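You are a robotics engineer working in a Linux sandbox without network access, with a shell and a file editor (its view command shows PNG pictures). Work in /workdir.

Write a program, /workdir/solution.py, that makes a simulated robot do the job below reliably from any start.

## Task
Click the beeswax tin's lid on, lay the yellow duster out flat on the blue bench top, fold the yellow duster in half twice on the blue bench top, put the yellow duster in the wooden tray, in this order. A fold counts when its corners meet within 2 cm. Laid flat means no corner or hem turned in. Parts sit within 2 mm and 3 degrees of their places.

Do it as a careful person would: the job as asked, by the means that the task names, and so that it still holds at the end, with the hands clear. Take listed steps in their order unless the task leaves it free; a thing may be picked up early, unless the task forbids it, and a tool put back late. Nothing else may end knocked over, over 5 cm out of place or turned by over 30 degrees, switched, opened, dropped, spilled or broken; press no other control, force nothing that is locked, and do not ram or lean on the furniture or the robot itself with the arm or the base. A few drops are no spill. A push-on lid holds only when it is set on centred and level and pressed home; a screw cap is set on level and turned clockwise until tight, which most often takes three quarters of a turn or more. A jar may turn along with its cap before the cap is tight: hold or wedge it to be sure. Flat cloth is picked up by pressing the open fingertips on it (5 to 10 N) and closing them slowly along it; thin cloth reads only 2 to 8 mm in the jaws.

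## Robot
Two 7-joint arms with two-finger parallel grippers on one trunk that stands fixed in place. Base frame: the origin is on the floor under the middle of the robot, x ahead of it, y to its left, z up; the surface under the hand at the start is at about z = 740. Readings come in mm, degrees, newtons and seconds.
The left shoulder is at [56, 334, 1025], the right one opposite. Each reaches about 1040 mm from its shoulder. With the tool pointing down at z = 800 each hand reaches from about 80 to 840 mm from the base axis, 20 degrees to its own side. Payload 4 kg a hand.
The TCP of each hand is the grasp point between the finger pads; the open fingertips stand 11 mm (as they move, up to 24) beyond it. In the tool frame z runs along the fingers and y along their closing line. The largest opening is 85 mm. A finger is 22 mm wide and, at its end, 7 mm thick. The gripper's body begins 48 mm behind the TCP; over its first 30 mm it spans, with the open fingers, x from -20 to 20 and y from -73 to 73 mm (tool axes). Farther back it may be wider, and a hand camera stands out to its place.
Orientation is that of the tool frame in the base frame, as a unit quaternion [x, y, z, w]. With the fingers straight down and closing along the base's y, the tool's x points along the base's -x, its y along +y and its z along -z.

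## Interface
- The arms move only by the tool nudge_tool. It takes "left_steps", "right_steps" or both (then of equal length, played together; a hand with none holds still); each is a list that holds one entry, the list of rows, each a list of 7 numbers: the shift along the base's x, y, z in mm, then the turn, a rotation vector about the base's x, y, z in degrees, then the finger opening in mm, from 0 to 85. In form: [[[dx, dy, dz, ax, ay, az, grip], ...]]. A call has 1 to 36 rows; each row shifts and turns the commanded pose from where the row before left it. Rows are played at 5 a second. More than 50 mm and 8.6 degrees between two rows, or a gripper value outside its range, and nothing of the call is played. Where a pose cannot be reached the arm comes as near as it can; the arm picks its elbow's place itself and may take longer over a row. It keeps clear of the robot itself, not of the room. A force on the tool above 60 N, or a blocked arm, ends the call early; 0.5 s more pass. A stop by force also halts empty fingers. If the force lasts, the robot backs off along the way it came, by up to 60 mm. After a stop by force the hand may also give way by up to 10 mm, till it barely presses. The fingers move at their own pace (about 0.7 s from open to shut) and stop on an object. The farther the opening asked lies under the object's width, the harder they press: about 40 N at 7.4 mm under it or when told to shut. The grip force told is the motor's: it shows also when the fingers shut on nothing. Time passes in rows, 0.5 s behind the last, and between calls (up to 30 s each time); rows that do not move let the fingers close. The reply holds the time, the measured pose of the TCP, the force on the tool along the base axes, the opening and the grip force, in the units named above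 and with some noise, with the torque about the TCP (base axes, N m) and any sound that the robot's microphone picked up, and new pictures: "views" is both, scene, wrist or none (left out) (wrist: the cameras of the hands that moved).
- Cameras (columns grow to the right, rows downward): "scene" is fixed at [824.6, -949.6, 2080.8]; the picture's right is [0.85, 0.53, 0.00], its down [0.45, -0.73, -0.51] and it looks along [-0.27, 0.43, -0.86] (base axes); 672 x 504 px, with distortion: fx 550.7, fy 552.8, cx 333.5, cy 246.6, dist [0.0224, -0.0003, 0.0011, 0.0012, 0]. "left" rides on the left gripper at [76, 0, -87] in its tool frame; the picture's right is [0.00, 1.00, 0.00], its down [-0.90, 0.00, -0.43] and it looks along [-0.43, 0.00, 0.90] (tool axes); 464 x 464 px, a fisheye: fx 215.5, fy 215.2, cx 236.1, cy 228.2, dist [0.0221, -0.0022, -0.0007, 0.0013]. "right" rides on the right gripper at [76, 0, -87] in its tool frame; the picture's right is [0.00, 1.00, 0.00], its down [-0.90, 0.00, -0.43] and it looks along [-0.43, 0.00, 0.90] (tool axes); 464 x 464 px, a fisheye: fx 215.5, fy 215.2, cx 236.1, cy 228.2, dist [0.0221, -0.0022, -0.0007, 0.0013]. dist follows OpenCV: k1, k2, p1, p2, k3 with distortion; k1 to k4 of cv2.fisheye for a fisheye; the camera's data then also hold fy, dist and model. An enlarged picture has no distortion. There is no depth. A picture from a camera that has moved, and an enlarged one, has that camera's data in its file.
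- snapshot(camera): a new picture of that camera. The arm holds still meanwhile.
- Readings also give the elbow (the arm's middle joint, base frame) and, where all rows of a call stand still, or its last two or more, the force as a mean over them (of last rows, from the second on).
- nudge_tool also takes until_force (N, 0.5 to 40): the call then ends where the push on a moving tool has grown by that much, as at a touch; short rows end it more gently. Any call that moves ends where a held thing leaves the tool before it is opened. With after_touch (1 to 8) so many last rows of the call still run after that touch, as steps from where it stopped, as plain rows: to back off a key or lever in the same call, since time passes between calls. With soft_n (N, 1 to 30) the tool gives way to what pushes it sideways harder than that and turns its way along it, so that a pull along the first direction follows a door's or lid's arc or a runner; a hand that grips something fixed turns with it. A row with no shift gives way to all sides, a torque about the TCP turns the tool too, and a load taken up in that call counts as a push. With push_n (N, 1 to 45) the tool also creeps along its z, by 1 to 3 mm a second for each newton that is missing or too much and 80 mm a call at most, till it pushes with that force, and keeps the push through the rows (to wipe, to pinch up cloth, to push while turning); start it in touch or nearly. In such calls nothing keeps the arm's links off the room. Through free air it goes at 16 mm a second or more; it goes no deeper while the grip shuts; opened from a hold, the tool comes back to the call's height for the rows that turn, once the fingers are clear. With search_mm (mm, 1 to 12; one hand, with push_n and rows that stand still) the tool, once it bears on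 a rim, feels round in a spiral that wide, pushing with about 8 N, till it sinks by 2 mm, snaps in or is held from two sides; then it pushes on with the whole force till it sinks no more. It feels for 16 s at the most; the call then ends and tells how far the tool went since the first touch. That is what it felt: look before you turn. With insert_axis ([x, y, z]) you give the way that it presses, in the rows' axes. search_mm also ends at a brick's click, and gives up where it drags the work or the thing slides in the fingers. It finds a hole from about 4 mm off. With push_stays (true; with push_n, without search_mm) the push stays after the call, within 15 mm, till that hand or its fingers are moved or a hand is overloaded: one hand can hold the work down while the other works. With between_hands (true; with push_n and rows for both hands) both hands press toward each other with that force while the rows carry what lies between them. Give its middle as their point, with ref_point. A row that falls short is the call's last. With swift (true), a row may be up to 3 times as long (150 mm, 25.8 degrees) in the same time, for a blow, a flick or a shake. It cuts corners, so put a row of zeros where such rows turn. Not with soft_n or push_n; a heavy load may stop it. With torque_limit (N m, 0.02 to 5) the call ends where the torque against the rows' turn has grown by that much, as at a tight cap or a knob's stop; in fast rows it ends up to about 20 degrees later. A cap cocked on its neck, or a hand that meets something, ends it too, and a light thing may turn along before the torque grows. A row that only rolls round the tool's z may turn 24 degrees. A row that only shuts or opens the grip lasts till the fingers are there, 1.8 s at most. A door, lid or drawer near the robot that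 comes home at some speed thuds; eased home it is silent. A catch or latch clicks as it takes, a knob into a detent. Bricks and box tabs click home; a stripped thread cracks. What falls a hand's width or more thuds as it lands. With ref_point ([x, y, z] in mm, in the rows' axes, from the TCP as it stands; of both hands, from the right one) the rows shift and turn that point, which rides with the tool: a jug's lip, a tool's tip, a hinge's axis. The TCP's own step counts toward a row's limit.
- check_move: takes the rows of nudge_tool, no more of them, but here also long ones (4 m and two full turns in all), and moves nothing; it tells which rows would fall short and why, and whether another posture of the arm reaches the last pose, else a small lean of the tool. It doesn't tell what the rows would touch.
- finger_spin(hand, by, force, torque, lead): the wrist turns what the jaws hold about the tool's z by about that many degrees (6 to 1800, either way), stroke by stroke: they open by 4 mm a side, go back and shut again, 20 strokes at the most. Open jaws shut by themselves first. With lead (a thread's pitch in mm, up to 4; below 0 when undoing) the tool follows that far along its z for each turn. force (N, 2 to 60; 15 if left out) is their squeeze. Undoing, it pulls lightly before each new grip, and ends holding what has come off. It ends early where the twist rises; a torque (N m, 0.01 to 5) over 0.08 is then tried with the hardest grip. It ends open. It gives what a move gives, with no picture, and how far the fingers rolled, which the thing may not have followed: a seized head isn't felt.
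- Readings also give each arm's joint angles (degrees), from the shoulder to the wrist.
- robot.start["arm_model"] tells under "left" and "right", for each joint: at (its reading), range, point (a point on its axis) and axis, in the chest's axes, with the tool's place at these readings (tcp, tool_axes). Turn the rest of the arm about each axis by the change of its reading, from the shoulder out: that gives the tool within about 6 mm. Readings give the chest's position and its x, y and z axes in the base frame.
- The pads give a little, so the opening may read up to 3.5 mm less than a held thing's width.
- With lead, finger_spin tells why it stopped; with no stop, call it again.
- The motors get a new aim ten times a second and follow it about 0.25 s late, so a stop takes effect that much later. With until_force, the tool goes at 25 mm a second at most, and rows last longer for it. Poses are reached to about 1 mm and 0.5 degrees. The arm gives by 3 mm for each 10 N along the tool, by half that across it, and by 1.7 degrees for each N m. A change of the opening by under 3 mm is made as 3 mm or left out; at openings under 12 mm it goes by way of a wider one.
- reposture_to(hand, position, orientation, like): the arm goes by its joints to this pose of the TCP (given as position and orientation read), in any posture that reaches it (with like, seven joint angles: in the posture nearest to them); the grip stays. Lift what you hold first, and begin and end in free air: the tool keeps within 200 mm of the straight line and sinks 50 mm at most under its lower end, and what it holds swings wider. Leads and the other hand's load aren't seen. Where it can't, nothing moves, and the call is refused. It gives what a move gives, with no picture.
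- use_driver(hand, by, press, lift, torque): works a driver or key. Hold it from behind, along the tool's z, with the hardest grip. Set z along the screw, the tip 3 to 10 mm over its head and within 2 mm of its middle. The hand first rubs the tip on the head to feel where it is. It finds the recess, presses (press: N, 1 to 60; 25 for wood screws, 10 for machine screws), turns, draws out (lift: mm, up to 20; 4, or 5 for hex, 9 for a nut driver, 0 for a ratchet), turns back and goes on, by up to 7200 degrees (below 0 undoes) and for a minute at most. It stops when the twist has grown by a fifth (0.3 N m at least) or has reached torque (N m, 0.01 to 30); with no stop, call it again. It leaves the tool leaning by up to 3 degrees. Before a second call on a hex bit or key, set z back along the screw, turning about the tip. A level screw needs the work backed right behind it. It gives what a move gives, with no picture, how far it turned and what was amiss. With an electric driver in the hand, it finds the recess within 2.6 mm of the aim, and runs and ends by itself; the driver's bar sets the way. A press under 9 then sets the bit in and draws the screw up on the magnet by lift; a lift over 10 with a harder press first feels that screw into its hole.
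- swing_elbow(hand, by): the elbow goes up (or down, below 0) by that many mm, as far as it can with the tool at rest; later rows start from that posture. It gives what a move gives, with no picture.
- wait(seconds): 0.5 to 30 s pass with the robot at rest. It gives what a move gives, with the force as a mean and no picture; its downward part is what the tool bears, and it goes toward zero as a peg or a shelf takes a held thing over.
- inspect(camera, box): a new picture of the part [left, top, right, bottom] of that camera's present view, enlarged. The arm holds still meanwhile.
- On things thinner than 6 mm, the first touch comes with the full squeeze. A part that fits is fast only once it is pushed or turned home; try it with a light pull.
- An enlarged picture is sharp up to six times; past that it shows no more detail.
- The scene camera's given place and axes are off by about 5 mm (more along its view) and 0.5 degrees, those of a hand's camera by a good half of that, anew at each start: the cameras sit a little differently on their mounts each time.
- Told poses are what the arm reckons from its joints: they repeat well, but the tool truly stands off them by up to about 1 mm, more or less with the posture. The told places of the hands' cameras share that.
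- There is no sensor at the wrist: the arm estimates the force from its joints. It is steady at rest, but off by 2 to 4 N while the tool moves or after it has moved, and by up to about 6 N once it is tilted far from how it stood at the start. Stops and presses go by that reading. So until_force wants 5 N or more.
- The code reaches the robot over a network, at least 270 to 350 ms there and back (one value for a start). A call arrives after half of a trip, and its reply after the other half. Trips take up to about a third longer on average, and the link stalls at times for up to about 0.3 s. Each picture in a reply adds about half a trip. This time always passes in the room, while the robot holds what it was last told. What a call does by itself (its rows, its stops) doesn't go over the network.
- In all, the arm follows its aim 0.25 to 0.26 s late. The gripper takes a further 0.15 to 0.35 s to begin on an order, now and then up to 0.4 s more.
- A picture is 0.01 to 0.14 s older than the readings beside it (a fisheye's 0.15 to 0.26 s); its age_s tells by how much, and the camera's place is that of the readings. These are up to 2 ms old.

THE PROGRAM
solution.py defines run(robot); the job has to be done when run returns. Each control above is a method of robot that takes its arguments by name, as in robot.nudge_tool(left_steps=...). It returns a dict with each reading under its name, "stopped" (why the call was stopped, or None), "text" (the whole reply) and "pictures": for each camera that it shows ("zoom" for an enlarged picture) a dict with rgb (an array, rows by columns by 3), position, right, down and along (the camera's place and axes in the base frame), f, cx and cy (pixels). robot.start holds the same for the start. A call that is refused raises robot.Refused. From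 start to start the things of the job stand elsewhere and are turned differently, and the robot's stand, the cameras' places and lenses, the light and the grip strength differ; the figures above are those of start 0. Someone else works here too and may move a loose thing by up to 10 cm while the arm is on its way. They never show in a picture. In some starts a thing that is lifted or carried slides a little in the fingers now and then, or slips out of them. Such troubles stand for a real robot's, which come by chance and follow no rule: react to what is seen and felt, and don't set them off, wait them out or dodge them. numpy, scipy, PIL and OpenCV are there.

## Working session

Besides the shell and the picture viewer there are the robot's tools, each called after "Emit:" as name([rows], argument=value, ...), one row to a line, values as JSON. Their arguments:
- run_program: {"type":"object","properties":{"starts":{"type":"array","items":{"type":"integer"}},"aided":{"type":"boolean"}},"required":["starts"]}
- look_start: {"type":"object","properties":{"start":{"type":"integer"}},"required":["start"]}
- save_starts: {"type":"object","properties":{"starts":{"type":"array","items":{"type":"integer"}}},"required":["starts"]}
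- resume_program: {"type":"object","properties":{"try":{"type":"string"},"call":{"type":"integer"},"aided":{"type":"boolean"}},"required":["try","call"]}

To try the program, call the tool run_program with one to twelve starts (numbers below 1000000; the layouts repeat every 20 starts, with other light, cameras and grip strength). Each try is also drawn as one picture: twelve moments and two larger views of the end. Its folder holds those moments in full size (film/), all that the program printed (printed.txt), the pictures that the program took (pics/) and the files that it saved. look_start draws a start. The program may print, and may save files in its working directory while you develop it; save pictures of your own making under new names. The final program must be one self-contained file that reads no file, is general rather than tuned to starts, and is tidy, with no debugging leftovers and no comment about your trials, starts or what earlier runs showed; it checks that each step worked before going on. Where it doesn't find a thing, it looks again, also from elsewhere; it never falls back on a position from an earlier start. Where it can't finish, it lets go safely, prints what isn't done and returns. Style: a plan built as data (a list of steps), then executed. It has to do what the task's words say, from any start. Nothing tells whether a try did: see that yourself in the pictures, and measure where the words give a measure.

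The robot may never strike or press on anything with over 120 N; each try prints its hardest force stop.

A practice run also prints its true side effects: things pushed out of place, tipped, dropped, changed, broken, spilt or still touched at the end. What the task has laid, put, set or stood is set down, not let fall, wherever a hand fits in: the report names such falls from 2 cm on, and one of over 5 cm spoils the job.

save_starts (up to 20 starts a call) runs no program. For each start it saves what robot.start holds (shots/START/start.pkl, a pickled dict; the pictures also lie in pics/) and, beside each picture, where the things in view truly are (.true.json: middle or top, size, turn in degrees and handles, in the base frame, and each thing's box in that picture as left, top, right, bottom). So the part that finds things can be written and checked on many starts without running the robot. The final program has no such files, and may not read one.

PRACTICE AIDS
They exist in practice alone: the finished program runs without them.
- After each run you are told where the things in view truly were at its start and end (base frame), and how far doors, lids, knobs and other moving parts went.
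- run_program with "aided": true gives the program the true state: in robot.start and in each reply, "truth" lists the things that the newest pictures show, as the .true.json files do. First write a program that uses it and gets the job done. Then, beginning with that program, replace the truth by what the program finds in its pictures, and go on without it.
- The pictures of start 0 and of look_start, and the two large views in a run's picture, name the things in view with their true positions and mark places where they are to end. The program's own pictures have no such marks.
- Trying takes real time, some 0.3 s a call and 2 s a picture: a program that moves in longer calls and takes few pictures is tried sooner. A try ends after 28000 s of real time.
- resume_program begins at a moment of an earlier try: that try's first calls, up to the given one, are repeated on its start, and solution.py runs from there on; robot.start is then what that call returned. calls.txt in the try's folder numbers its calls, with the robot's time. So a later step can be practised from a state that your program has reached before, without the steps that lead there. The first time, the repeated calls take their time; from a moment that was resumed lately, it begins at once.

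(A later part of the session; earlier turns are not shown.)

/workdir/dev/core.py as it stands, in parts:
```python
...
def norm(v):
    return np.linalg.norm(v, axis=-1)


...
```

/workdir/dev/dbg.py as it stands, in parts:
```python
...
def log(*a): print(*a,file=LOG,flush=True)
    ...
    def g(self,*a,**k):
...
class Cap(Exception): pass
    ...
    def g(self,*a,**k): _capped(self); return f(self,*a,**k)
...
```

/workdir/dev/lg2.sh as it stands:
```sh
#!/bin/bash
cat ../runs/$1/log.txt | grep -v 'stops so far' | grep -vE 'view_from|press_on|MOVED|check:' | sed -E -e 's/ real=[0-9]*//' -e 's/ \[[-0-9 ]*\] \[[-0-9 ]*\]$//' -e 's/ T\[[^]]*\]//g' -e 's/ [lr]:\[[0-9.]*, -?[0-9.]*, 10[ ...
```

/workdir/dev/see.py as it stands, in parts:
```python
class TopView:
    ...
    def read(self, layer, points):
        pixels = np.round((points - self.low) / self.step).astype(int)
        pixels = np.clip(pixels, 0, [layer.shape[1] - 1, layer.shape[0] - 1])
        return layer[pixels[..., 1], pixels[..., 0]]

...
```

View /workdir/dev/s.png

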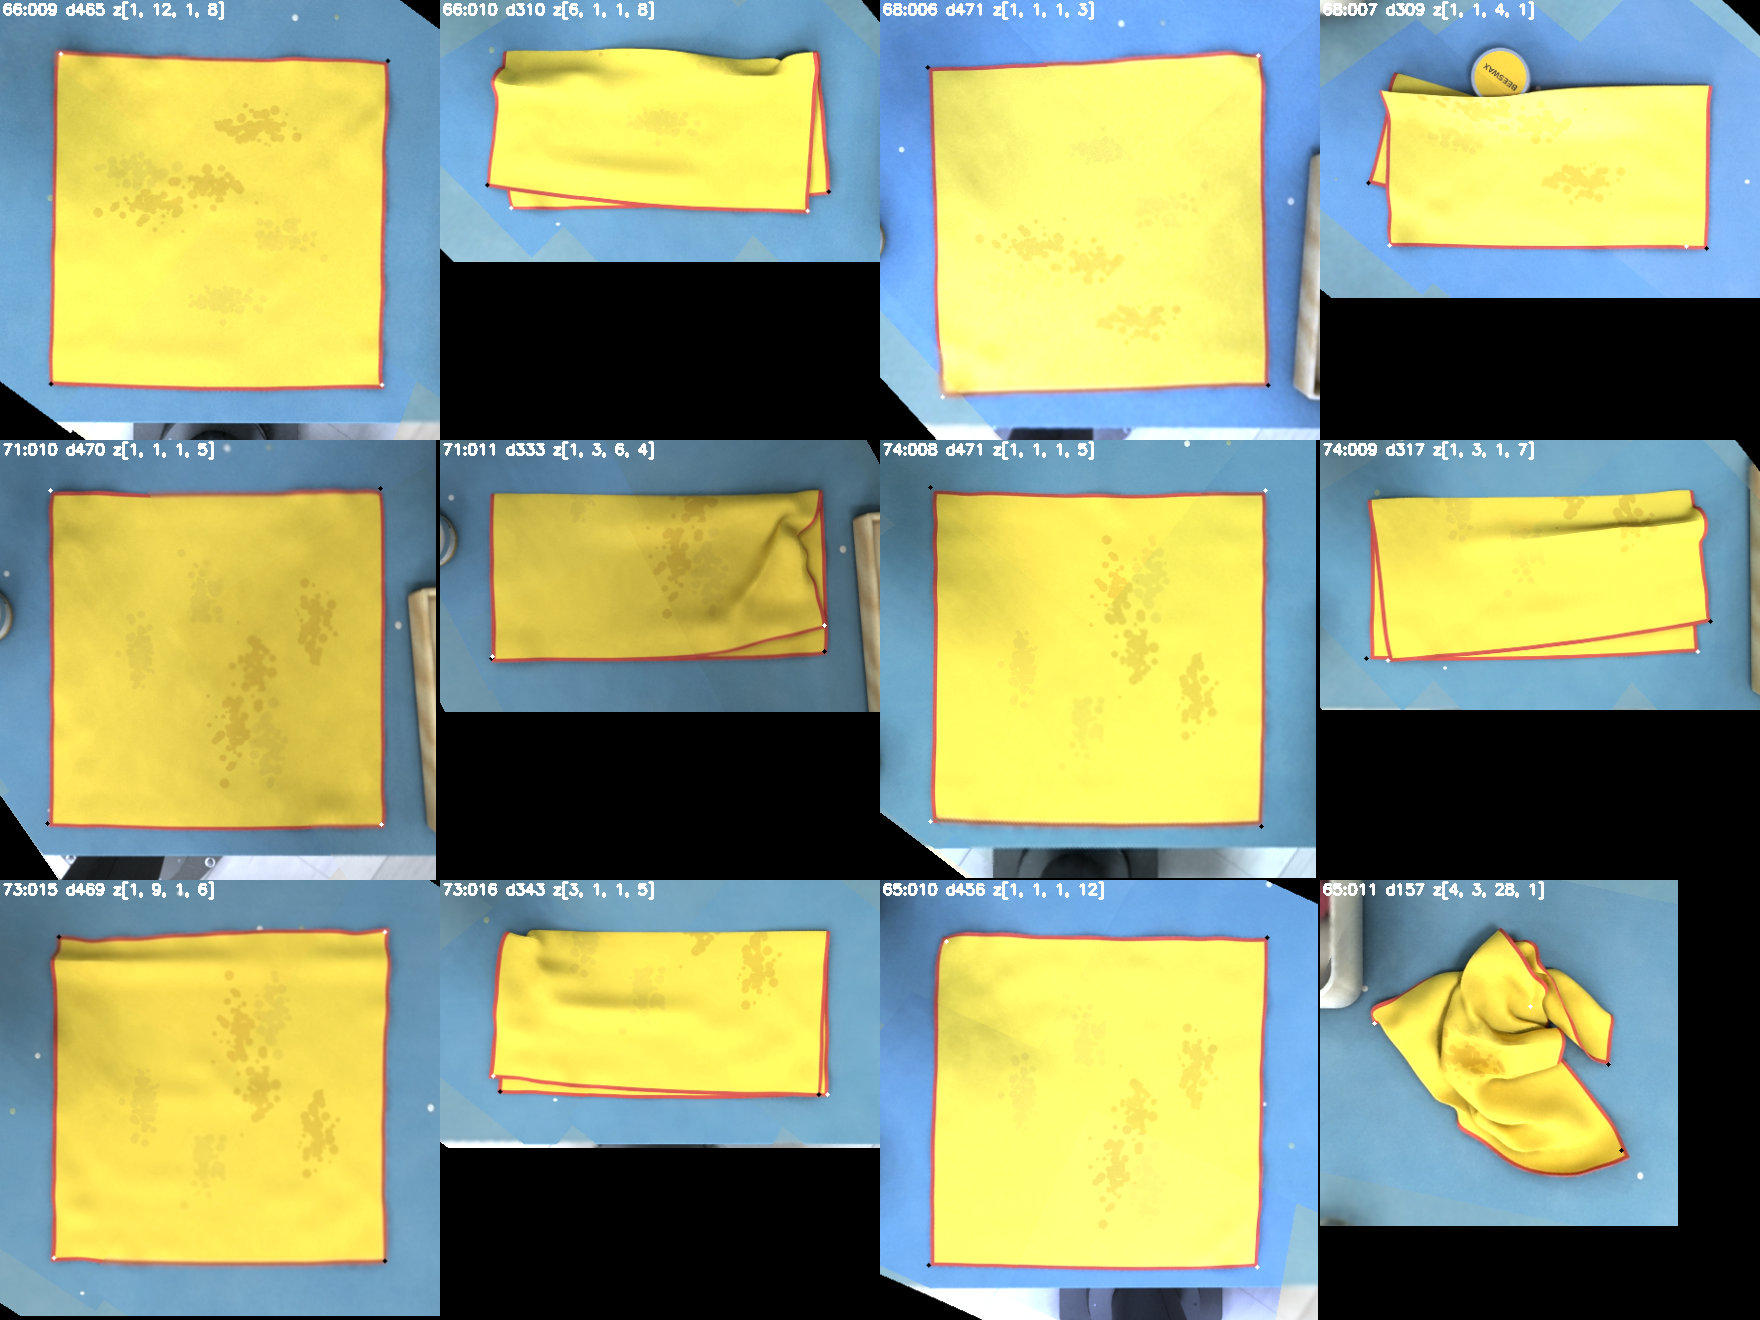

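```bash
cd /workdir/dev; show(){ awk "/SEEN x0*$2_look/{f=1} f&&/SEEN x0*$(( $2+1 ))_look/{exit} f" ../runs/047_start$1/log.txt | sed 's/real=[0-9]* //; s/T\[[^]]*\] //g; s/\[[ 0-9-]*\] \[[ 0-9-]*\]$//' | cut -c1-230; echo; }; show 66 9; show 74 8; show 66 15; show 65 10
```

```text
   SEEN x009_look #202 area 1.04 hemmed 1.00 flaps [] flat 1 once 0 twice 0 [333.8 328.6 331.  333.8] [ 413.2 -194.5  741.8 -199.4  753.8  131.3  420.   139.2]
   cloth [[744, -202, 741], [751, 128, 752], [418, 138, 741], [417, -196, 748]] top 752.0 open 1.0 DIST [330, 333, 334, 327, 471, 465]
   WORST (np.float64(4.271486331862018), array([414.5, 139.5])) smoothed
   check: every row is in reach
   CARRY fold_once turn 1 width 0 left bite [582.6 112.2] az 179 yaw -91 lean [-0. -0.] -> [580.  103.5 754. ] yaw -90; right bite [ 578.1 -174.8] az 179 yaw 89 lean [0. 0.] -> [ 580.  -183.5  754. ] yaw 90;
[press_on] t=368.1 #204 l:[582.8, 112.1, 800.6] F[1.9, -0.8, 0.1] g50.4/0.0 r:[578.5, -174.5, 799.2] F[0.1, -0.1, -0.4] g50.4/0.1 
   MOVED? False
   MOVED? False
[press_on] t=371.5 #207 l:[583.0, 112.1, 762.8] F[3.0, 0.9, 0.1] g50.4/0.1 r:[577.4, -174.5, 762.9] F[-0.2, 0.1, 0.8] g50.4/0.0 
[press_on] t=373.3 #208 l:[583.7, 111.8, 762.3] F[1.8, -0.8, 7.5] g50.7/1.7 r:[578.3, -174.5, 762.6] F[-2.0, -0.9, 7.6] g50.7/2.0 
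[pinch] t=380.1 #209 l:[584.6, 110.8, 765.8] F[2.1, 0.4, 7.9] g4.7/5.8 r:[579.9, -173.6, 765.8] F[-0.4, -0.2, 9.0] g4.4/3.9 
[pinch] t=381.8 #210 l:[583.3, 111.8, 766.0] F[2.7, -1.3, 0.0] g4.4/4.5 r:[577.4, -174.5, 766.3] F[-1.1, 0.5, 0.0] g2.3/32.3 
[pinch] t=383.3 #211 l:[583.3, 111.7, 766.0] F[2.4, -0.8, -0.1] g5.2/0.1 r:[577.4, -174.5, 766.2] F[-1.0, 0.5, 0.0] g2.3/31.6 
[pinch] t=384.7 #212 l:[583.3, 112.1, 766.5] F[2.5, -1.0, 1.2] g2.3/32.1 r:[577.4, -174.4, 766.3] F[-1.1, 0.7, 0.0] g2.3/31.8 
   LAY other
[follow] t=390.8 #213 l:[589.5, 103.5, 774.9] F[3.2, -1.0, 0.5] g2.3/31.7 r:[588.6, -183.2, 775.3] F[-0.8, 1.3, -1.4] g2.3/32.2 
[set_down] t=392.4 #214 l:[588.7, 103.9, 774.1] F[1.7, 0.8, -0.6] g22.4/0.1 r:[588.9, -183.9, 775.2] F[-0.2, 0.1, -1.5] g22.4/0.0 
[set_down] t=393.8 #215 l:[622.9, 103.8, 784.7] F[1.3, 1.9, 0.8] g22.4/0.0 r:[623.0, -183.5, 784.7] F[0.4, 0.0, 0.1] g22.4/0.0 
[set_down] t=395.3 #216 l:[621.4, 134.0, 865.3] F[3.7, 1.8, 0.9] g22.4/0.0 r:[622.9, -213.9, 865.6] F[-0.5, 0.9, -2.6] g22.4/0.1 
[view_from] t=398.5 #217 l:[464.6, 8.6, 1061.7] F[2.6, 1.1, -1.1] g85.3/0.1 r:[400.9, -479.1, 1052.4] F[-0.6, 0.5, -0.6] g22.4/0.0 

   SEEN x008_look #180 area 1.02 hemmed 1.00 flaps [] flat 1 once 0 twice 0 [326.2 326.8 330.4 329.8] [ 407.2 -232.6  734.  -236.7  737.4   93.6  407.6   93.6]
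   cloth [[403, -233, 741], [739, -237, 741], [742, 98, 741], [408, 98, 745]] top 746.0 open 1.0 DIST [336, 335, 334, 331, 474, 471]
   WORST (np.float64(5.387904841475019), array([ 402.2, -234.7])) smoothed
   check: every row is in reach
   CARRY fold_once turn 0 width 0 left bite [570.3  70.5] az 180 yaw -90 lean [-0. -0.] -> [580.   66.5 754. ] yaw -90; right bite [ 568.9 -212.5] az 180 yaw 90 lean [0. 0.] -> [ 580.  -216.5  754. ] yaw 90;
[press_on] t=327.4 #182 l:[571.2, 69.1, 799.6] F[-0.2, -1.5, 2.6] g50.0/0.0 r:[568.9, -212.2, 798.9] F[1.0, 1.1, 0.9] g50.8/0.1 
   MOVED? False
   MOVED? False
[press_on] t=330.9 #185 l:[569.8, 70.9, 763.1] F[1.2, -1.2, 1.4] g50.0/0.0 r:[569.6, -213.0, 764.1] F[0.9, 0.6, -0.8] g50.8/0.1 
[press_on] t=332.8 #186 l:[570.5, 70.7, 762.6] F[-1.1, -0.5, 7.8] g50.4/0.9 r:[570.1, -212.8, 762.1] F[-0.4, -0.8, 7.3] g50.8/0.2 
[pinch] t=339.6 #187 l:[572.0, 69.9, 765.5] F[0.3, -0.3, 7.5] g2.8/6.1 r:[570.1, -211.8, 765.6] F[-0.5, -0.7, 6.9] g4.8/9.2 
[pinch] t=341.4 #188 l:[569.6, 70.8, 766.9] F[0.1, -1.5, 0.8] g2.8/6.7 r:[569.1, -212.7, 767.5] F[0.5, 1.4, 0.7] g2.4/40.5 
[pinch] t=342.9 #189 l:[569.6, 70.8, 766.9] F[0.0, -1.5, 0.8] g3.6/0.5 r:[569.1, -212.7, 767.5] F[0.6, 1.3, 0.8] g2.4/40.9 
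[pinch] t=344.4 #190 l:[569.6, 70.8, 766.9] F[0.1, -1.4, 0.8] g2.4/41.3 r:[569.1, -212.7, 767.5] F[0.6, 1.3, 0.8] g2.4/40.8 
   LAY other
[follow] t=350.6 #191 l:[589.2, 67.4, 774.9] F[-0.7, -1.3, 0.4] g2.4/40.5 r:[589.1, -216.1, 776.0] F[0.8, -2.0, 3.0] g2.4/40.9 
[set_down] t=352.2 #192 l:[588.8, 66.9, 775.7] F[-1.4, -1.7, -0.8] g22.4/0.1 r:[588.4, -216.2, 775.6] F[0.7, -0.5, 1.3] g22.4/0.1 
[set_down] t=353.6 #193 l:[622.3, 66.7, 785.3] F[-2.1, -1.5, -0.6] g22.4/0.1 r:[622.1, -216.0, 784.6] F[1.7, -1.5, 0.1] g22.4/0.0 
[set_down] t=355.3 #194 l:[621.0, 97.1, 866.5] F[-2.2, -2.5, 0.7] g22.4/0.1 r:[622.2, -246.0, 865.1] F[1.3, -0.5, -1.0] g22.4/0.1 
[view_from] t=358.6 #195 l:[466.2, -23.3, 1061.8] F[-1.3, -2.0, 0.1] g85.2/0.1 r:[401.3, -479.4, 1052.1] F[1.1, 1.5, -0.2] g22.4/0.0 

   SEEN x015_look #315 area 1.04 hemmed 1.00 flaps [] flat 1 once 0 twice 0 [334.3 332.1 334.6 337.6] [ 407.7 -231.1  739.6 -220.1  727.6  114.3  390.3  102.8]
   cloth [[728, 115, 745], [392, 102, 746], [407, -233, 741], [742, -220, 745]] top 746.0 open 1.0 DIST [336, 335, 335, 335, 473, 476]
   WORST (np.float64(3.60665506777402), array([ 404.7, -233. ])) smoothed
   check: every row is in reach
   CARRY fold_once turn -2 width 0 left bite [559.2  84.3] az -178 yaw -88 lean [ 0. -0.] -> [580.  103.5 754. ] yaw -90; right bite [ 571.  -202.4] az -178 yaw 92 lean [-0.  0.] -> [ 580.  -183.5  754. ] yaw 90;
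[press_on] t=567.8 #317 l:[559.8, 83.9, 799.5] F[0.8, 0.2, 0.1] g49.9/0.1 r:[570.7, -202.5, 798.7] F[-1.0, -0.5, -1.0] g50.4/0.1 
   MOVED? False
   MOVED? False
[press_on] t=571.2 #320 l:[558.9, 84.8, 763.4] F[3.0, 0.5, 0.4] g49.9/0.0 r:[571.0, -203.0, 763.8] F[-0.7, 0.2, -0.8] g50.4/0.1 
[press_on] t=573.0 #321 l:[559.9, 84.2, 762.2] F[1.5, 0.1, 8.2] g50.7/2.0 r:[571.9, -203.1, 762.6] F[-1.2, -0.4, 7.2] g50.7/1.2 
[pinch] t=579.8 #322 l:[560.8, 83.8, 765.6] F[3.1, 0.4, 7.5] g2.3/32.2 r:[572.8, -202.0, 765.7] F[-0.2, 0.2, 7.6] g3.1/5.3 
[pinch] t=581.0 #323 l:[558.9, 84.7, 766.2] F[2.7, 0.6, 0.2] g2.3/31.6 r:[571.0, -202.8, 766.3] F[-0.7, 0.7, -1.5] g2.9/4.2 
[pinch] t=582.5 #324 l:[558.9, 84.6, 766.3] F[2.6, 0.5, 0.1] g2.3/31.5 r:[571.1, -202.7, 766.4] F[-0.7, 0.5, -1.9] g3.9/0.1 
[pinch] t=583.9 #325 l:[558.9, 84.7, 766.3] F[2.6, 0.6, 0.1] g2.3/32.1 r:[571.1, -202.7, 766.5] F[-0.7, 0.5, -1.9] g2.3/32.6 
   LAY other
[follow] t=590.7 #326 l:[587.1, 103.6, 775.4] F[1.2, 0.9, 0.4] g2.3/32.0 r:[588.3, -183.7, 775.6] F[0.0, -0.6, -0.9] g2.3/31.6 
[set_down] t=592.3 #327 l:[587.2, 103.6, 775.7] F[1.3, 0.9, 0.0] g22.4/0.1 r:[588.4, -183.7, 775.7] F[0.0, -0.7, -0.9] g22.4/0.1 
[set_down] t=593.9 #328 l:[621.2, 103.4, 785.2] F[1.1, 0.5, -0.1] g22.4/0.0 r:[622.0, -183.7, 784.9] F[-0.4, -0.3, -1.4] g22.4/0.0 
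[set_down] t=596.1 #329 l:[620.5, 134.4, 864.5] F[2.3, 1.8, -1.2] g22.4/0.1 r:[622.6, -213.4, 865.6] F[-0.3, 1.1, -1.8] g22.4/0.0 
[view_from] t=599.3 #330 l:[464.9, 8.8, 1064.2] F[1.8, 1.2, 0.6] g85.3/0.1 r:[401.1, -479.6, 1053.2] F[-0.2, -0.6, -1.0] g22.4/0.1 

   SEEN x010_look #224 area 1.04 hemmed 1.00 flaps [] flat 1 once 0 twice 0 [326.9 331.9 326.6 332.1] [352.1 -44.6 683.8 -55.4 684.9 271.2 353.1 282.3]
   cloth [[685, -57, 741], [351, -47, 741], [353, 286, 741], [681, 268, 752]] top 752.0 open 1.0 DIST [334, 333, 329, 325, 477, 456]
   WORST (np.float64(8.881293678113167), array([689.8, 278.6])) slid in
   CARRY smooth turn 0 width 0
[smooth] t=416.6 #225 l:[392.9, 242.9, 798.1] F[-0.7, 0.4, 0.8] g13.9/0.0 r:[640.8, -14.0, 798.3] F[-0.2, 0.4, 1.6] g13.6/0.1 
[smooth] t=418.6 #226 l:[391.8, 242.5, 769.7] F[-1.3, -0.9, 0.6] g13.9/0.0 r:[642.7, -13.8, 768.8] F[-1.1, -0.2, 2.0] g13.6/0.1 
[smooth] t=421.4 #227 l:[359.5, 278.4, 768.8] F[-0.5, -1.5, 0.5] g13.9/0.1 r:[676.1, -48.7, 768.8] F[-1.4, -0.5, -0.8] g13.6/0.0 
[smooth] t=422.8 #228 l:[358.9, 278.9, 766.0] F[-0.7, -0.3, 1.0] g13.9/0.0 r:[677.0, -49.1, 766.3] F[-0.8, -0.4, 0.0] g13.6/0.0 
     > stopped in row 2 (left hand): the force on the tool changed by as much as was asked; the commanded pose now lies on the row's line, as far along as the tool got
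[smooth] t=424.2 #229 l:[359.1, 278.9, 765.7] F[-1.8, -0.1, 8.5] g13.9/0.1 r:[678.2, -48.4, 765.9] F[-2.0, -0.4, 7.4] g13.6/0.0 
[smooth] t=425.6 #230 l:[337.6, 300.2, 843.3] F[-0.8, 1.9, -2.0] g13.9/0.0 r:[697.7, -70.8, 839.5] F[-1.2, -0.2, -0.5] g13.6/0.0 
[smooth] t=428.3 #231 l:[646.5, 236.9, 797.1] F[-1.3, 0.5, -0.1] g13.9/0.0 r:[391.5, -6.6, 798.1] F[-0.6, -0.5, 1.0] g13.6/0.0 
[smooth] t=430.3 #232 l:[646.7, 238.2, 769.1] F[-0.8, 0.2, 1.5] g13.9/0.1 r:[390.2, -6.9, 769.3] F[-1.2, 0.1, 0.6] g13.6/0.0 
[smooth] t=433.1 #233 l:[681.1, 270.4, 769.8] F[-2.9, -1.9, 2.3] g13.9/0.7 r:[356.7, -40.1, 769.8] F[0.7, 0.9, 1.3] g13.6/0.0 
[smooth] t=434.6 #234 l:[682.2, 270.5, 766.1] F[-1.4, -2.4, -0.1] g13.9/0.3 r:[356.8, -40.1, 766.1] F[0.0, -0.1, 1.9] g13.6/0.1 
     > stopped in row 2 (right hand): the force on the tool changed by as much as was asked; the commanded pose now lies on the row's line, as far along as the tool got
[smooth] t=435.9 #235 l:[683.2, 270.8, 765.9] F[-3.7, -2.0, 8.9] g13.9/0.5 r:[356.8, -40.2, 765.8] F[-0.9, -0.1, 9.0] g13.6/0.1 
[smooth] t=437.4 #236 l:[698.7, 284.8, 836.6] F[-7.6, -9.0, -2.1] g15.2/4.9 r:[339.5, -56.4, 844.4] F[8.3, 9.1, -0.8] g13.6/0.3 
[smooth] t=438.4 #237 l:[703.9, 288.2, 845.1] F[-12.5, -11.3, -1.0] g15.5/5.8 r:[337.5, -58.9, 847.4] F[11.4, 11.9, 0.4] g13.6/0.0 
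[view_from] t=441.6 #238 l:[458.2, 157.7, 1065.7] F[-2.2, -0.6, 0.0] g85.2/0.0 r:[392.5, -486.5, 1049.1] F[-0.4, 0.7, -0.1] g13.6/0.0 
[view_from] t=442.7 #239 l:[452.4, 146.4, 1062.9] F[-0.4, 0.2, -1.0] g85.2/0.2 r:[400.0, -480.1, 1053.6] F[-0.5, -0.4, 0.5] g13.6/0.1 
[view_from] t=445.4 #241 l:[574.7, 223.9, 1063.3] F[-0.2, -0.8, 0.0] g85.2/0.1 r:[399.9, -480.2, 1052.3] F[-0.4, -0.5, 1.4] g13.6/0.1 
```

```bash
cd /workdir/dev; cat > t30.py <<'E'
import re,glob,ast,numpy as np,sys
np.set_printoptions(precision=0,suppress=True,linewidth=200)
def cl(l): return np.array(ast.literal_eval(l.split('cloth ')[1].split(' top')[0]),float)
for run in sys.argv[2:]:
  for d in sorted(glob.glob(f'/workdir/runs/{run}_start*')):
    L=open(d+'/log.txt').read().split('\n'); cur=None
    for i,l in enumerate(L):
        if 'cloth [[' in l and 'SEEN' in L[i-1]: cur=cl(l); n=L[i-1].split()[1][1:4]
        if 'CARRY '+sys.argv[1] not in l: continue
        j=next((k for k in range(i,len(L)) if 'SEEN' in L[k]),None)
        if j is None: continue
        res3=cl(L[j+1]); res=res3[:,:2]
        turn=float(l.split()[3]); a=np.radians(turn); Rm=np.array([[np.cos(a),-np.sin(a)],[np.sin(a),np.cos(a)]])
        t=(cur[:,:2]-cur[:,:2].mean(0))@Rm.T
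        P=[re.findall(r' g(\S+)',x) for x in L[i:j] if x.startswith('[pinch]')]
        if not P: continue
        out=[]
        if sys.argv[1]=='fold_once':
          for k,s in enumerate((1,-1)):
            try: top=np.flatnonzero((t[:,0]<0)&(t[:,1]*s>0))[0]; bot=np.flatnonzero((t[:,0]>0)&(t[:,1]*s>0))[0]
            except IndexError: continue
            out.append('%s d%-12s %-40s'%('LR'[k],(res[top]-res[bot]),' '.join(p[k] for p in P)))
        else:
          out=['%3.0f'%np.linalg.norm(res3[:,None]-res3[None],axis=-1).max()]+['%s %-44s'%('LR'[k],' '.join(p[k] for p in P)) for k in (0,1)]
        print(d[-11:],n,'zmax %2d'%(cur[:,2].max()-740),*out)
E
python3 t30.py fold_once 044 045 046 047
```

```text
044_start23 005 zmax  9 L d[-1. -6.]    2.9/5.7 3.6/0.6 2.5/20.5                 R d[ 0. -5.]    2.5/21.0 2.5/21.2 2.5/21.1              
044_start24 007 zmax 15 L d[  5. -11.]  2.5/40.4 2.5/39.9 2.5/40.2               R d[-6.  0.]    2.8/9.4 3.7/0.3 2.5/39.7                
044_start25 006 zmax  8 L d[19. 12.]    3.1/4.6 4.3/0.0 2.3/22.7                 R d[ 0. 15.]    3.9/4.1 4.3/0.0 2.3/22.3                
044_start26 007 zmax  3 L d[ 0. -5.]    5.1/3.6 5.6/0.1 2.4/24.2                 R d[ 2. -2.]    6.4/4.6 6.1/0.0 2.4/23.8                
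044_start27 007 zmax 13 L d[ 3. -3.]    2.9/4.8 3.8/0.3 2.6/19.6                 R d[ 2. -1.]    3.5/5.7 3.5/0.2 2.6/20.4                
044_start28 006 zmax  2 L d[-1. -2.]    2.9/7.8 3.5/0.2 2.6/21.6                 R d[-3. -1.]    4.5/2.8 4.8/0.1 2.6/22.0                
044_start30 005 zmax  8 L d[ -6. -10.]  2.3/43.0 2.3/42.8 2.3/42.8               R d[ 0. -2.]    2.7/6.2 4.2/0.5 2.3/42.8                
044_start30 012 zmax 14 L d[-1.  1.]    3.0/4.2 4.9/0.0 2.3/42.9                 R d[-3.  1.]    2.3/42.9 2.3/42.5 2.3/42.3              
044_start31 010 zmax  5 L d[-1.  3.]    2.9/4.9 3.5/0.8 2.4/41.7                 R d[0. 5.]      4.0/5.6 4.0/0.1 2.4/33.4                
044_start33 008 zmax 11 L d[-1.  0.]    2.7/7.3 3.6/0.4 2.4/36.5                 R d[0. 2.]      2.4/13.1 2.4/13.4 2.4/13.6              
044_start34 005 zmax 11 L d[ 2. -7.]    3.6/3.0 3.2/2.3 2.4/29.7                 R d[ 1. -3.]    3.2/3.0 4.0/0.1 2.4/29.6                
044_start35 008 zmax  3 L d[-7. -6.]    3.1/7.2 3.9/0.2 2.3/41.7                 R d[ 0. -5.]    2.3/12.5 2.3/12.7 2.3/12.1              
044_start38 006 zmax  1 L d[1. 1.]      2.4/17.3 2.4/17.4                        R d[2. 3.]      2.4/44.0 2.4/44.1                       
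045_start40 006 zmax  2 L d[-1. 23.]    3.2/2.6 2.4/24.8                         R d[-63.  19.]  2.8/10.7 2.8/10.9                       
045_start40 011 zmax  1 L d[  1. -16.]  3.2/3.2 2.8/2.6 4.0/0.2 2.4/24.7         R d[ 27. -14.]  5.6/2.9 2.4/24.3 2.4/24.9 2.4/25.3      
045_start41 005 zmax 18 L d[ 0. -1.]    2.7/7.1 2.7/7.0 3.5/0.8 2.4/34.8         R d[-2. -3.]    2.4/35.0 2.4/34.7 2.4/34.8 2.4/34.7     
045_start42 006 zmax  3 L d[ 0. -4.]    2.8/7.5 2.8/6.6 3.6/0.0 2.4/22.6         R d[ 0. -2.]    6.4/3.2 2.4/23.0 2.4/22.5 2.4/23.0      
045_start43 011 zmax 12 L d[-1.  3.]    3.7/2.5 2.3/24.5                         R d[1. 3.]      2.3/21.5 2.3/21.4                       
045_start44 009 zmax  2 L d[2. 1.]      3.0/5.4 2.7/3.9 4.2/0.1 2.3/40.5         R d[1. 7.]      2.7/7.2 2.7/6.9 3.4/0.5 2.3/40.5        
045_start45 007 zmax 14 L d[-2. -5.]    3.2/4.8 2.9/3.7 3.6/0.2 2.3/30.7         R d[ 0. -3.]    4.9/5.9 2.3/30.6 2.3/30.6 2.3/30.6      
045_start46 005 zmax  1 L d[0. 0.]      2.9/10.8 2.9/11.0                        R d[-1. -2.]    2.9/9.6 2.9/9.0                         
045_start47 008 zmax  6 L d[ 0. -4.]    3.6/4.3 2.4/40.5                         R d[ 2. -3.]    2.4/39.6 2.4/39.9                       
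045_start48 005 zmax  1 L d[-64. -40.]  2.4/32.8 2.4/32.6                        R d[ 27. -44.]  2.8/8.2 2.8/8.5                         
045_start49 008 zmax 12 L d[ 8. -8.]    2.7/4.7 2.7/4.2 4.1/0.1 2.4/36.0         R d[-1.  1.]    2.4/35.7 2.4/36.1 2.4/36.0 2.4/35.6     
045_start50 005 zmax 11 L d[ 0. -2.]    2.9/4.6 2.9/4.7 4.0/0.1 2.5/34.7         R d[-1. -3.]    2.5/34.9 2.5/34.9 2.5/35.1 2.5/34.5     
045_start51 008 zmax  2 L d[-2.  4.]    3.7/5.6 2.3/43.7 2.3/44.0 2.3/44.0       R d[0. 4.]      2.8/4.9 2.8/4.1 3.7/0.3 2.1/43.9        
046_start52 010 zmax 12 L d[ 0. -7.]    2.8/6.3 2.8/6.5 3.5/0.1 2.5/35.1         R d[1. 2.]      2.5/34.5 2.5/35.1 2.5/34.8 2.5/34.7     
046_start53 006 zmax 18 L d[23. 15.]    2.7/10.1 2.7/9.8 2.7/9.7 2.7/9.9         R d[ 8. 19.]    3.3/3.7 2.7/2.7 3.9/0.0 2.4/25.5        
046_start53 010 zmax  1 L d[ 1. -5.]    2.7/11.8 2.4/11.7                        R d[ -9. -10.]  2.7/11.8 2.7/12.1                       
046_start54 005 zmax  6 L d[0. 0.]      4.8/2.3 2.4/21.5 2.4/21.3 2.4/21.4       R d[0. 1.]      2.7/6.1 2.7/6.2 4.1/0.5 2.4/21.6        
046_start54 011 zmax 14 L d[ -5. -11.]  5.3/4.8 2.4/21.9 2.4/21.6 2.4/21.9       R d[10. -1.]    3.2/4.9 2.7/5.1 4.1/0.2 2.4/21.8        
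046_start56 007 zmax 13 L d[ 7. -9.]    2.6/10.1 2.3/9.7 2.3/10.3 2.3/9.9        R d[ 2. -3.]    2.6/7.3 2.6/6.7 3.6/0.3 2.3/28.9        
046_start57 006 zmax 19 L d[-2. -2.]    4.9/3.0 2.3/24.5                         R d[-3. -3.]    4.0/3.3 2.3/25.0                        
046_start58 006 zmax  5 L d[-2.  2.]    3.1/3.8 2.9/3.9 4.0/0.5 2.4/32.9         R d[-6.  5.]    2.4/33.1 2.4/33.2 2.4/33.1 2.4/32.4     
046_start61 007 zmax 23 L d[ 12. -28.]  2.9/4.2 2.9/4.3 4.1/0.2 2.4/27.5         R d[ 0. -3.]    4.1/2.4 2.4/27.8 2.4/27.5 2.4/28.0      
046_start62 009 zmax 22 L d[3. 0.]      2.4/25.8 2.4/25.7                        R d[0. 2.]      4.4/4.8 2.4/25.7                        
046_start63 009 zmax 21 L d[1. 5.]      2.8/8.1 2.8/8.0                          R d[ 9. 14.]    4.4/4.6 2.4/28.4                        
047_start66 009 zmax 12 L d[24. 25.]    4.7/5.8 4.4/4.5 5.2/0.1 2.3/32.1         R d[-20.  22.]  4.4/3.9 2.3/32.3 2.3/31.6 2.3/31.8      
047_start66 015 zmax  6 L d[ 0. -2.]    2.3/32.2 2.3/31.6 2.3/31.5 2.3/32.1      R d[1. 1.]      3.1/5.3 2.9/4.2 3.9/0.1 2.3/32.6        
047_start67 016 zmax  1 L d[-2.  0.]    2.4/15.1 2.4/15.2 2.4/15.5 2.4/14.6      R d[1. 4.]      2.9/7.5 2.9/6.7 3.5/0.4 2.4/42.3        
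047_start68 006 zmax  3 L d[-65. -22.]  4.4/3.9 2.3/24.5                         R d[ -2. -21.]  3.2/2.9 2.3/25.0                        
047_start69 006 zmax  3 L d[-2.  3.]    4.4/5.1 2.4/30.1                         R d[-2.  0.]    3.7/3.7 2.4/31.1                        
047_start70 008 zmax  5 L d[ 5. -5.]    2.3/34.5 2.3/35.0                        R d[-2. -4.]    3.1/4.1 2.3/35.1                        
047_start70 015 zmax  6 L d[1. 3.]      4.8/3.0 2.3/34.7                         R d[-4.  7.]    2.3/34.7 2.3/34.6                       
047_start71 010 zmax  5 L d[-2.  1.]    2.8/6.9 2.8/6.7 3.6/0.2 2.0/33.8         R d[26.  0.]    2.8/9.3 2.8/9.0 2.8/8.2 2.8/8.8         
047_start71 018 zmax 10 L d[-2.  1.]    4.8/4.4 2.4/33.5                         R d[-2.  2.]    2.4/33.7 2.4/33.8                       
047_start72 007 zmax 10 L d[-3.  2.]    2.4/34.6 2.4/34.3                        R d[-1.  3.]    2.4/34.9 2.4/34.5                       
047_start73 008 zmax  9 L d[ 2. -4.]    2.3/41.5 2.3/41.9                        R d[0. 1.]      2.9/11.3 2.3/11.9                       
047_start73 015 zmax  9 L d[16.  7.]    7.9/38.8 2.9/18.7                        R d[0. 9.]      2.9/11.3 2.3/11.5                       
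047_start74 008 zmax  5 L d[ -2. -22.]  2.8/6.1 2.8/6.7 3.6/0.5 2.4/41.3         R d[ 31. -13.]  4.8/9.2 2.4/40.5 2.4/40.9 2.4/40.8      
047_start74 016 zmax  4 L d[ 0. -1.]    2.4/40.6 2.4/40.4                        R d[-6.  6.]    2.8/4.4 2.4/40.6                        
```

```bash
cd /workdir/dev; python3 t30.py fold_again 045 046 047
```

```text
045_start41 006 zmax  5  18 L 5.9/13.3 2.4/34.3 2.4/35.3 2.4/34.5          R 4.9/7.8 4.9/8.8 5.7/1.3 3.5/35.2            
045_start42 007 zmax  4  30 L 4.4/22.5 4.0/23.3                            R 4.0/22.6 3.6/22.9                           
045_start43 012 zmax  4  18 L 5.5/18.4 2.8/24.6 2.8/24.7 2.8/24.1          R 3.7/4.7 3.7/4.6 4.8/0.0 2.8/24.8            
045_start44 010 zmax  3  21 L 3.4/40.2 3.0/40.1                            R 3.4/39.9 3.4/39.6                           
045_start45 008 zmax  4  27 L 7.2/9.3 2.9/30.7                             R 4.3/30.9 4.3/30.5                           
045_start46 006 zmax  3  11 L 3.5/42.9 3.5/42.4 3.5/43.2 3.5/42.6 3.5/42.9 3.5/42.5 R 5.5/9.2 5.2/8.2 5.2/5.7 5.2/5.7 5.2/5.7 5.2/5.0
045_start47 009 zmax  7  99 L 5.6/6.6 2.0/40.7 2.0/39.5 2.0/39.8 2.0/40.0 2.0/39.7 R 5.6/6.1 5.2/4.8 5.2/5.1 5.2/5.4 5.2/4.8 5.2/5.2
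045_start49 009 zmax 15  34 L 4.1/35.8 4.1/35.6 4.1/35.7 4.1/35.5          R 6.8/12.1 5.3/5.6 6.5/0.8 3.6/35.9           
045_start50 006 zmax  5  21 L 4.8/34.7 4.4/34.5 4.4/34.6 4.4/34.5 4.4/34.2 4.4/35.3 R 8.0/11.4 8.0/10.6 9.7/3.8 6.8/25.5 8.4/8.7 6.5/26.7
045_start51 009 zmax  5 105 L 3.7/43.7 2.1/43.7                            R 3.7/44.3 3.7/43.6                           
046_start52 011 zmax  3  13 L 4.5/34.5 4.0/34.4                            R 4.0/34.9 4.0/34.8                           
046_start53 011 zmax 18  63 L 10.5/25.9 10.5/24.7                          R 4.5/25.8 4.5/25.4                           
046_start54 006 zmax  4  44 L 4.1/22.0 4.1/22.4                            R 3.6/21.1 3.6/22.5                           
046_start54 012 zmax 13  30 L 13.6/19.4 12.4/16.8 14.5/6.2 4.1/21.5        R 6.0/17.6 6.0/17.7 7.7/2.4 5.6/21.7          
046_start56 008 zmax 15  29 L 4.0/29.0 4.0/29.1                            R 4.0/28.3 4.0/29.1                           
046_start57 007 zmax  5  11 L 4.0/25.1 4.0/25.0                            R 3.6/24.9 3.6/24.3                           
046_start58 007 zmax 10  16 L 4.3/32.7 4.0/32.5                            R 5.2/19.8 4.0/32.7                           
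046_start61 008 zmax 25  23 L 4.3/27.7 4.3/27.9                            R 3.6/27.9 3.6/28.0                           
046_start62 010 zmax 18  19 L 4.4/17.1 4.4/16.5 6.0/2.6 4.0/26.1           R 4.0/25.9 3.6/26.1 3.6/25.7 3.6/26.1         
046_start63 010 zmax 22  33 L 4.0/28.4 4.0/29.3 3.6/29.0 3.6/28.9 3.6/28.7 3.6/28.7 R 6.0/14.7 6.0/14.6 6.8/6.4 6.8/6.2 6.8/4.1 6.8/4.2
047_start66 016 zmax  7  28 L 6.0/10.8 4.4/31.8 4.4/32.1 4.4/31.3          R 4.4/19.7 4.4/19.4 5.7/2.8 3.9/31.9          
047_start67 017 zmax  7  43 L 4.0/13.8 4.0/13.7 4.8/2.8 3.5/42.0           R 4.8/9.4 4.8/9.1 5.9/1.5 4.0/41.4            
047_start69 007 zmax  6  19 L 6.1/15.2 4.4/30.5 4.4/30.9 4.4/30.5          R 4.8/4.9 4.4/4.4 5.1/1.2 3.7/30.6            
047_start70 009 zmax  6  76 L 7.6/23.6 4.0/10.4 4.4/2.2 3.1/34.8           R 7.1/25.1 4.0/35.0 4.0/34.7 4.0/35.0         
047_start70 016 zmax  7  16 L 3.6/34.7 3.6/34.8                            R 5.7/3.4 3.6/34.6                            
047_start71 019 zmax  5  16 L 6.0/16.0 4.4/33.5                            R 6.4/4.1 4.0/33.9                            
047_start72 008 zmax 12  18 L 6.8/23.6 6.5/23.1 7.5/7.9 6.1/34.7           R 3.7/35.0 3.7/34.9 3.7/34.5 3.7/34.2         
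047_start73 009 zmax 11  34 L 5.2/8.4 4.9/7.7 5.9/0.8 3.6/42.0             R 4.0/15.7 4.0/15.2 4.9/3.3 3.6/41.6          
047_start74 017 zmax  6  20 L 4.0/40.7 4.0/40.5                            R 3.6/40.8 3.6/40.6                           
```

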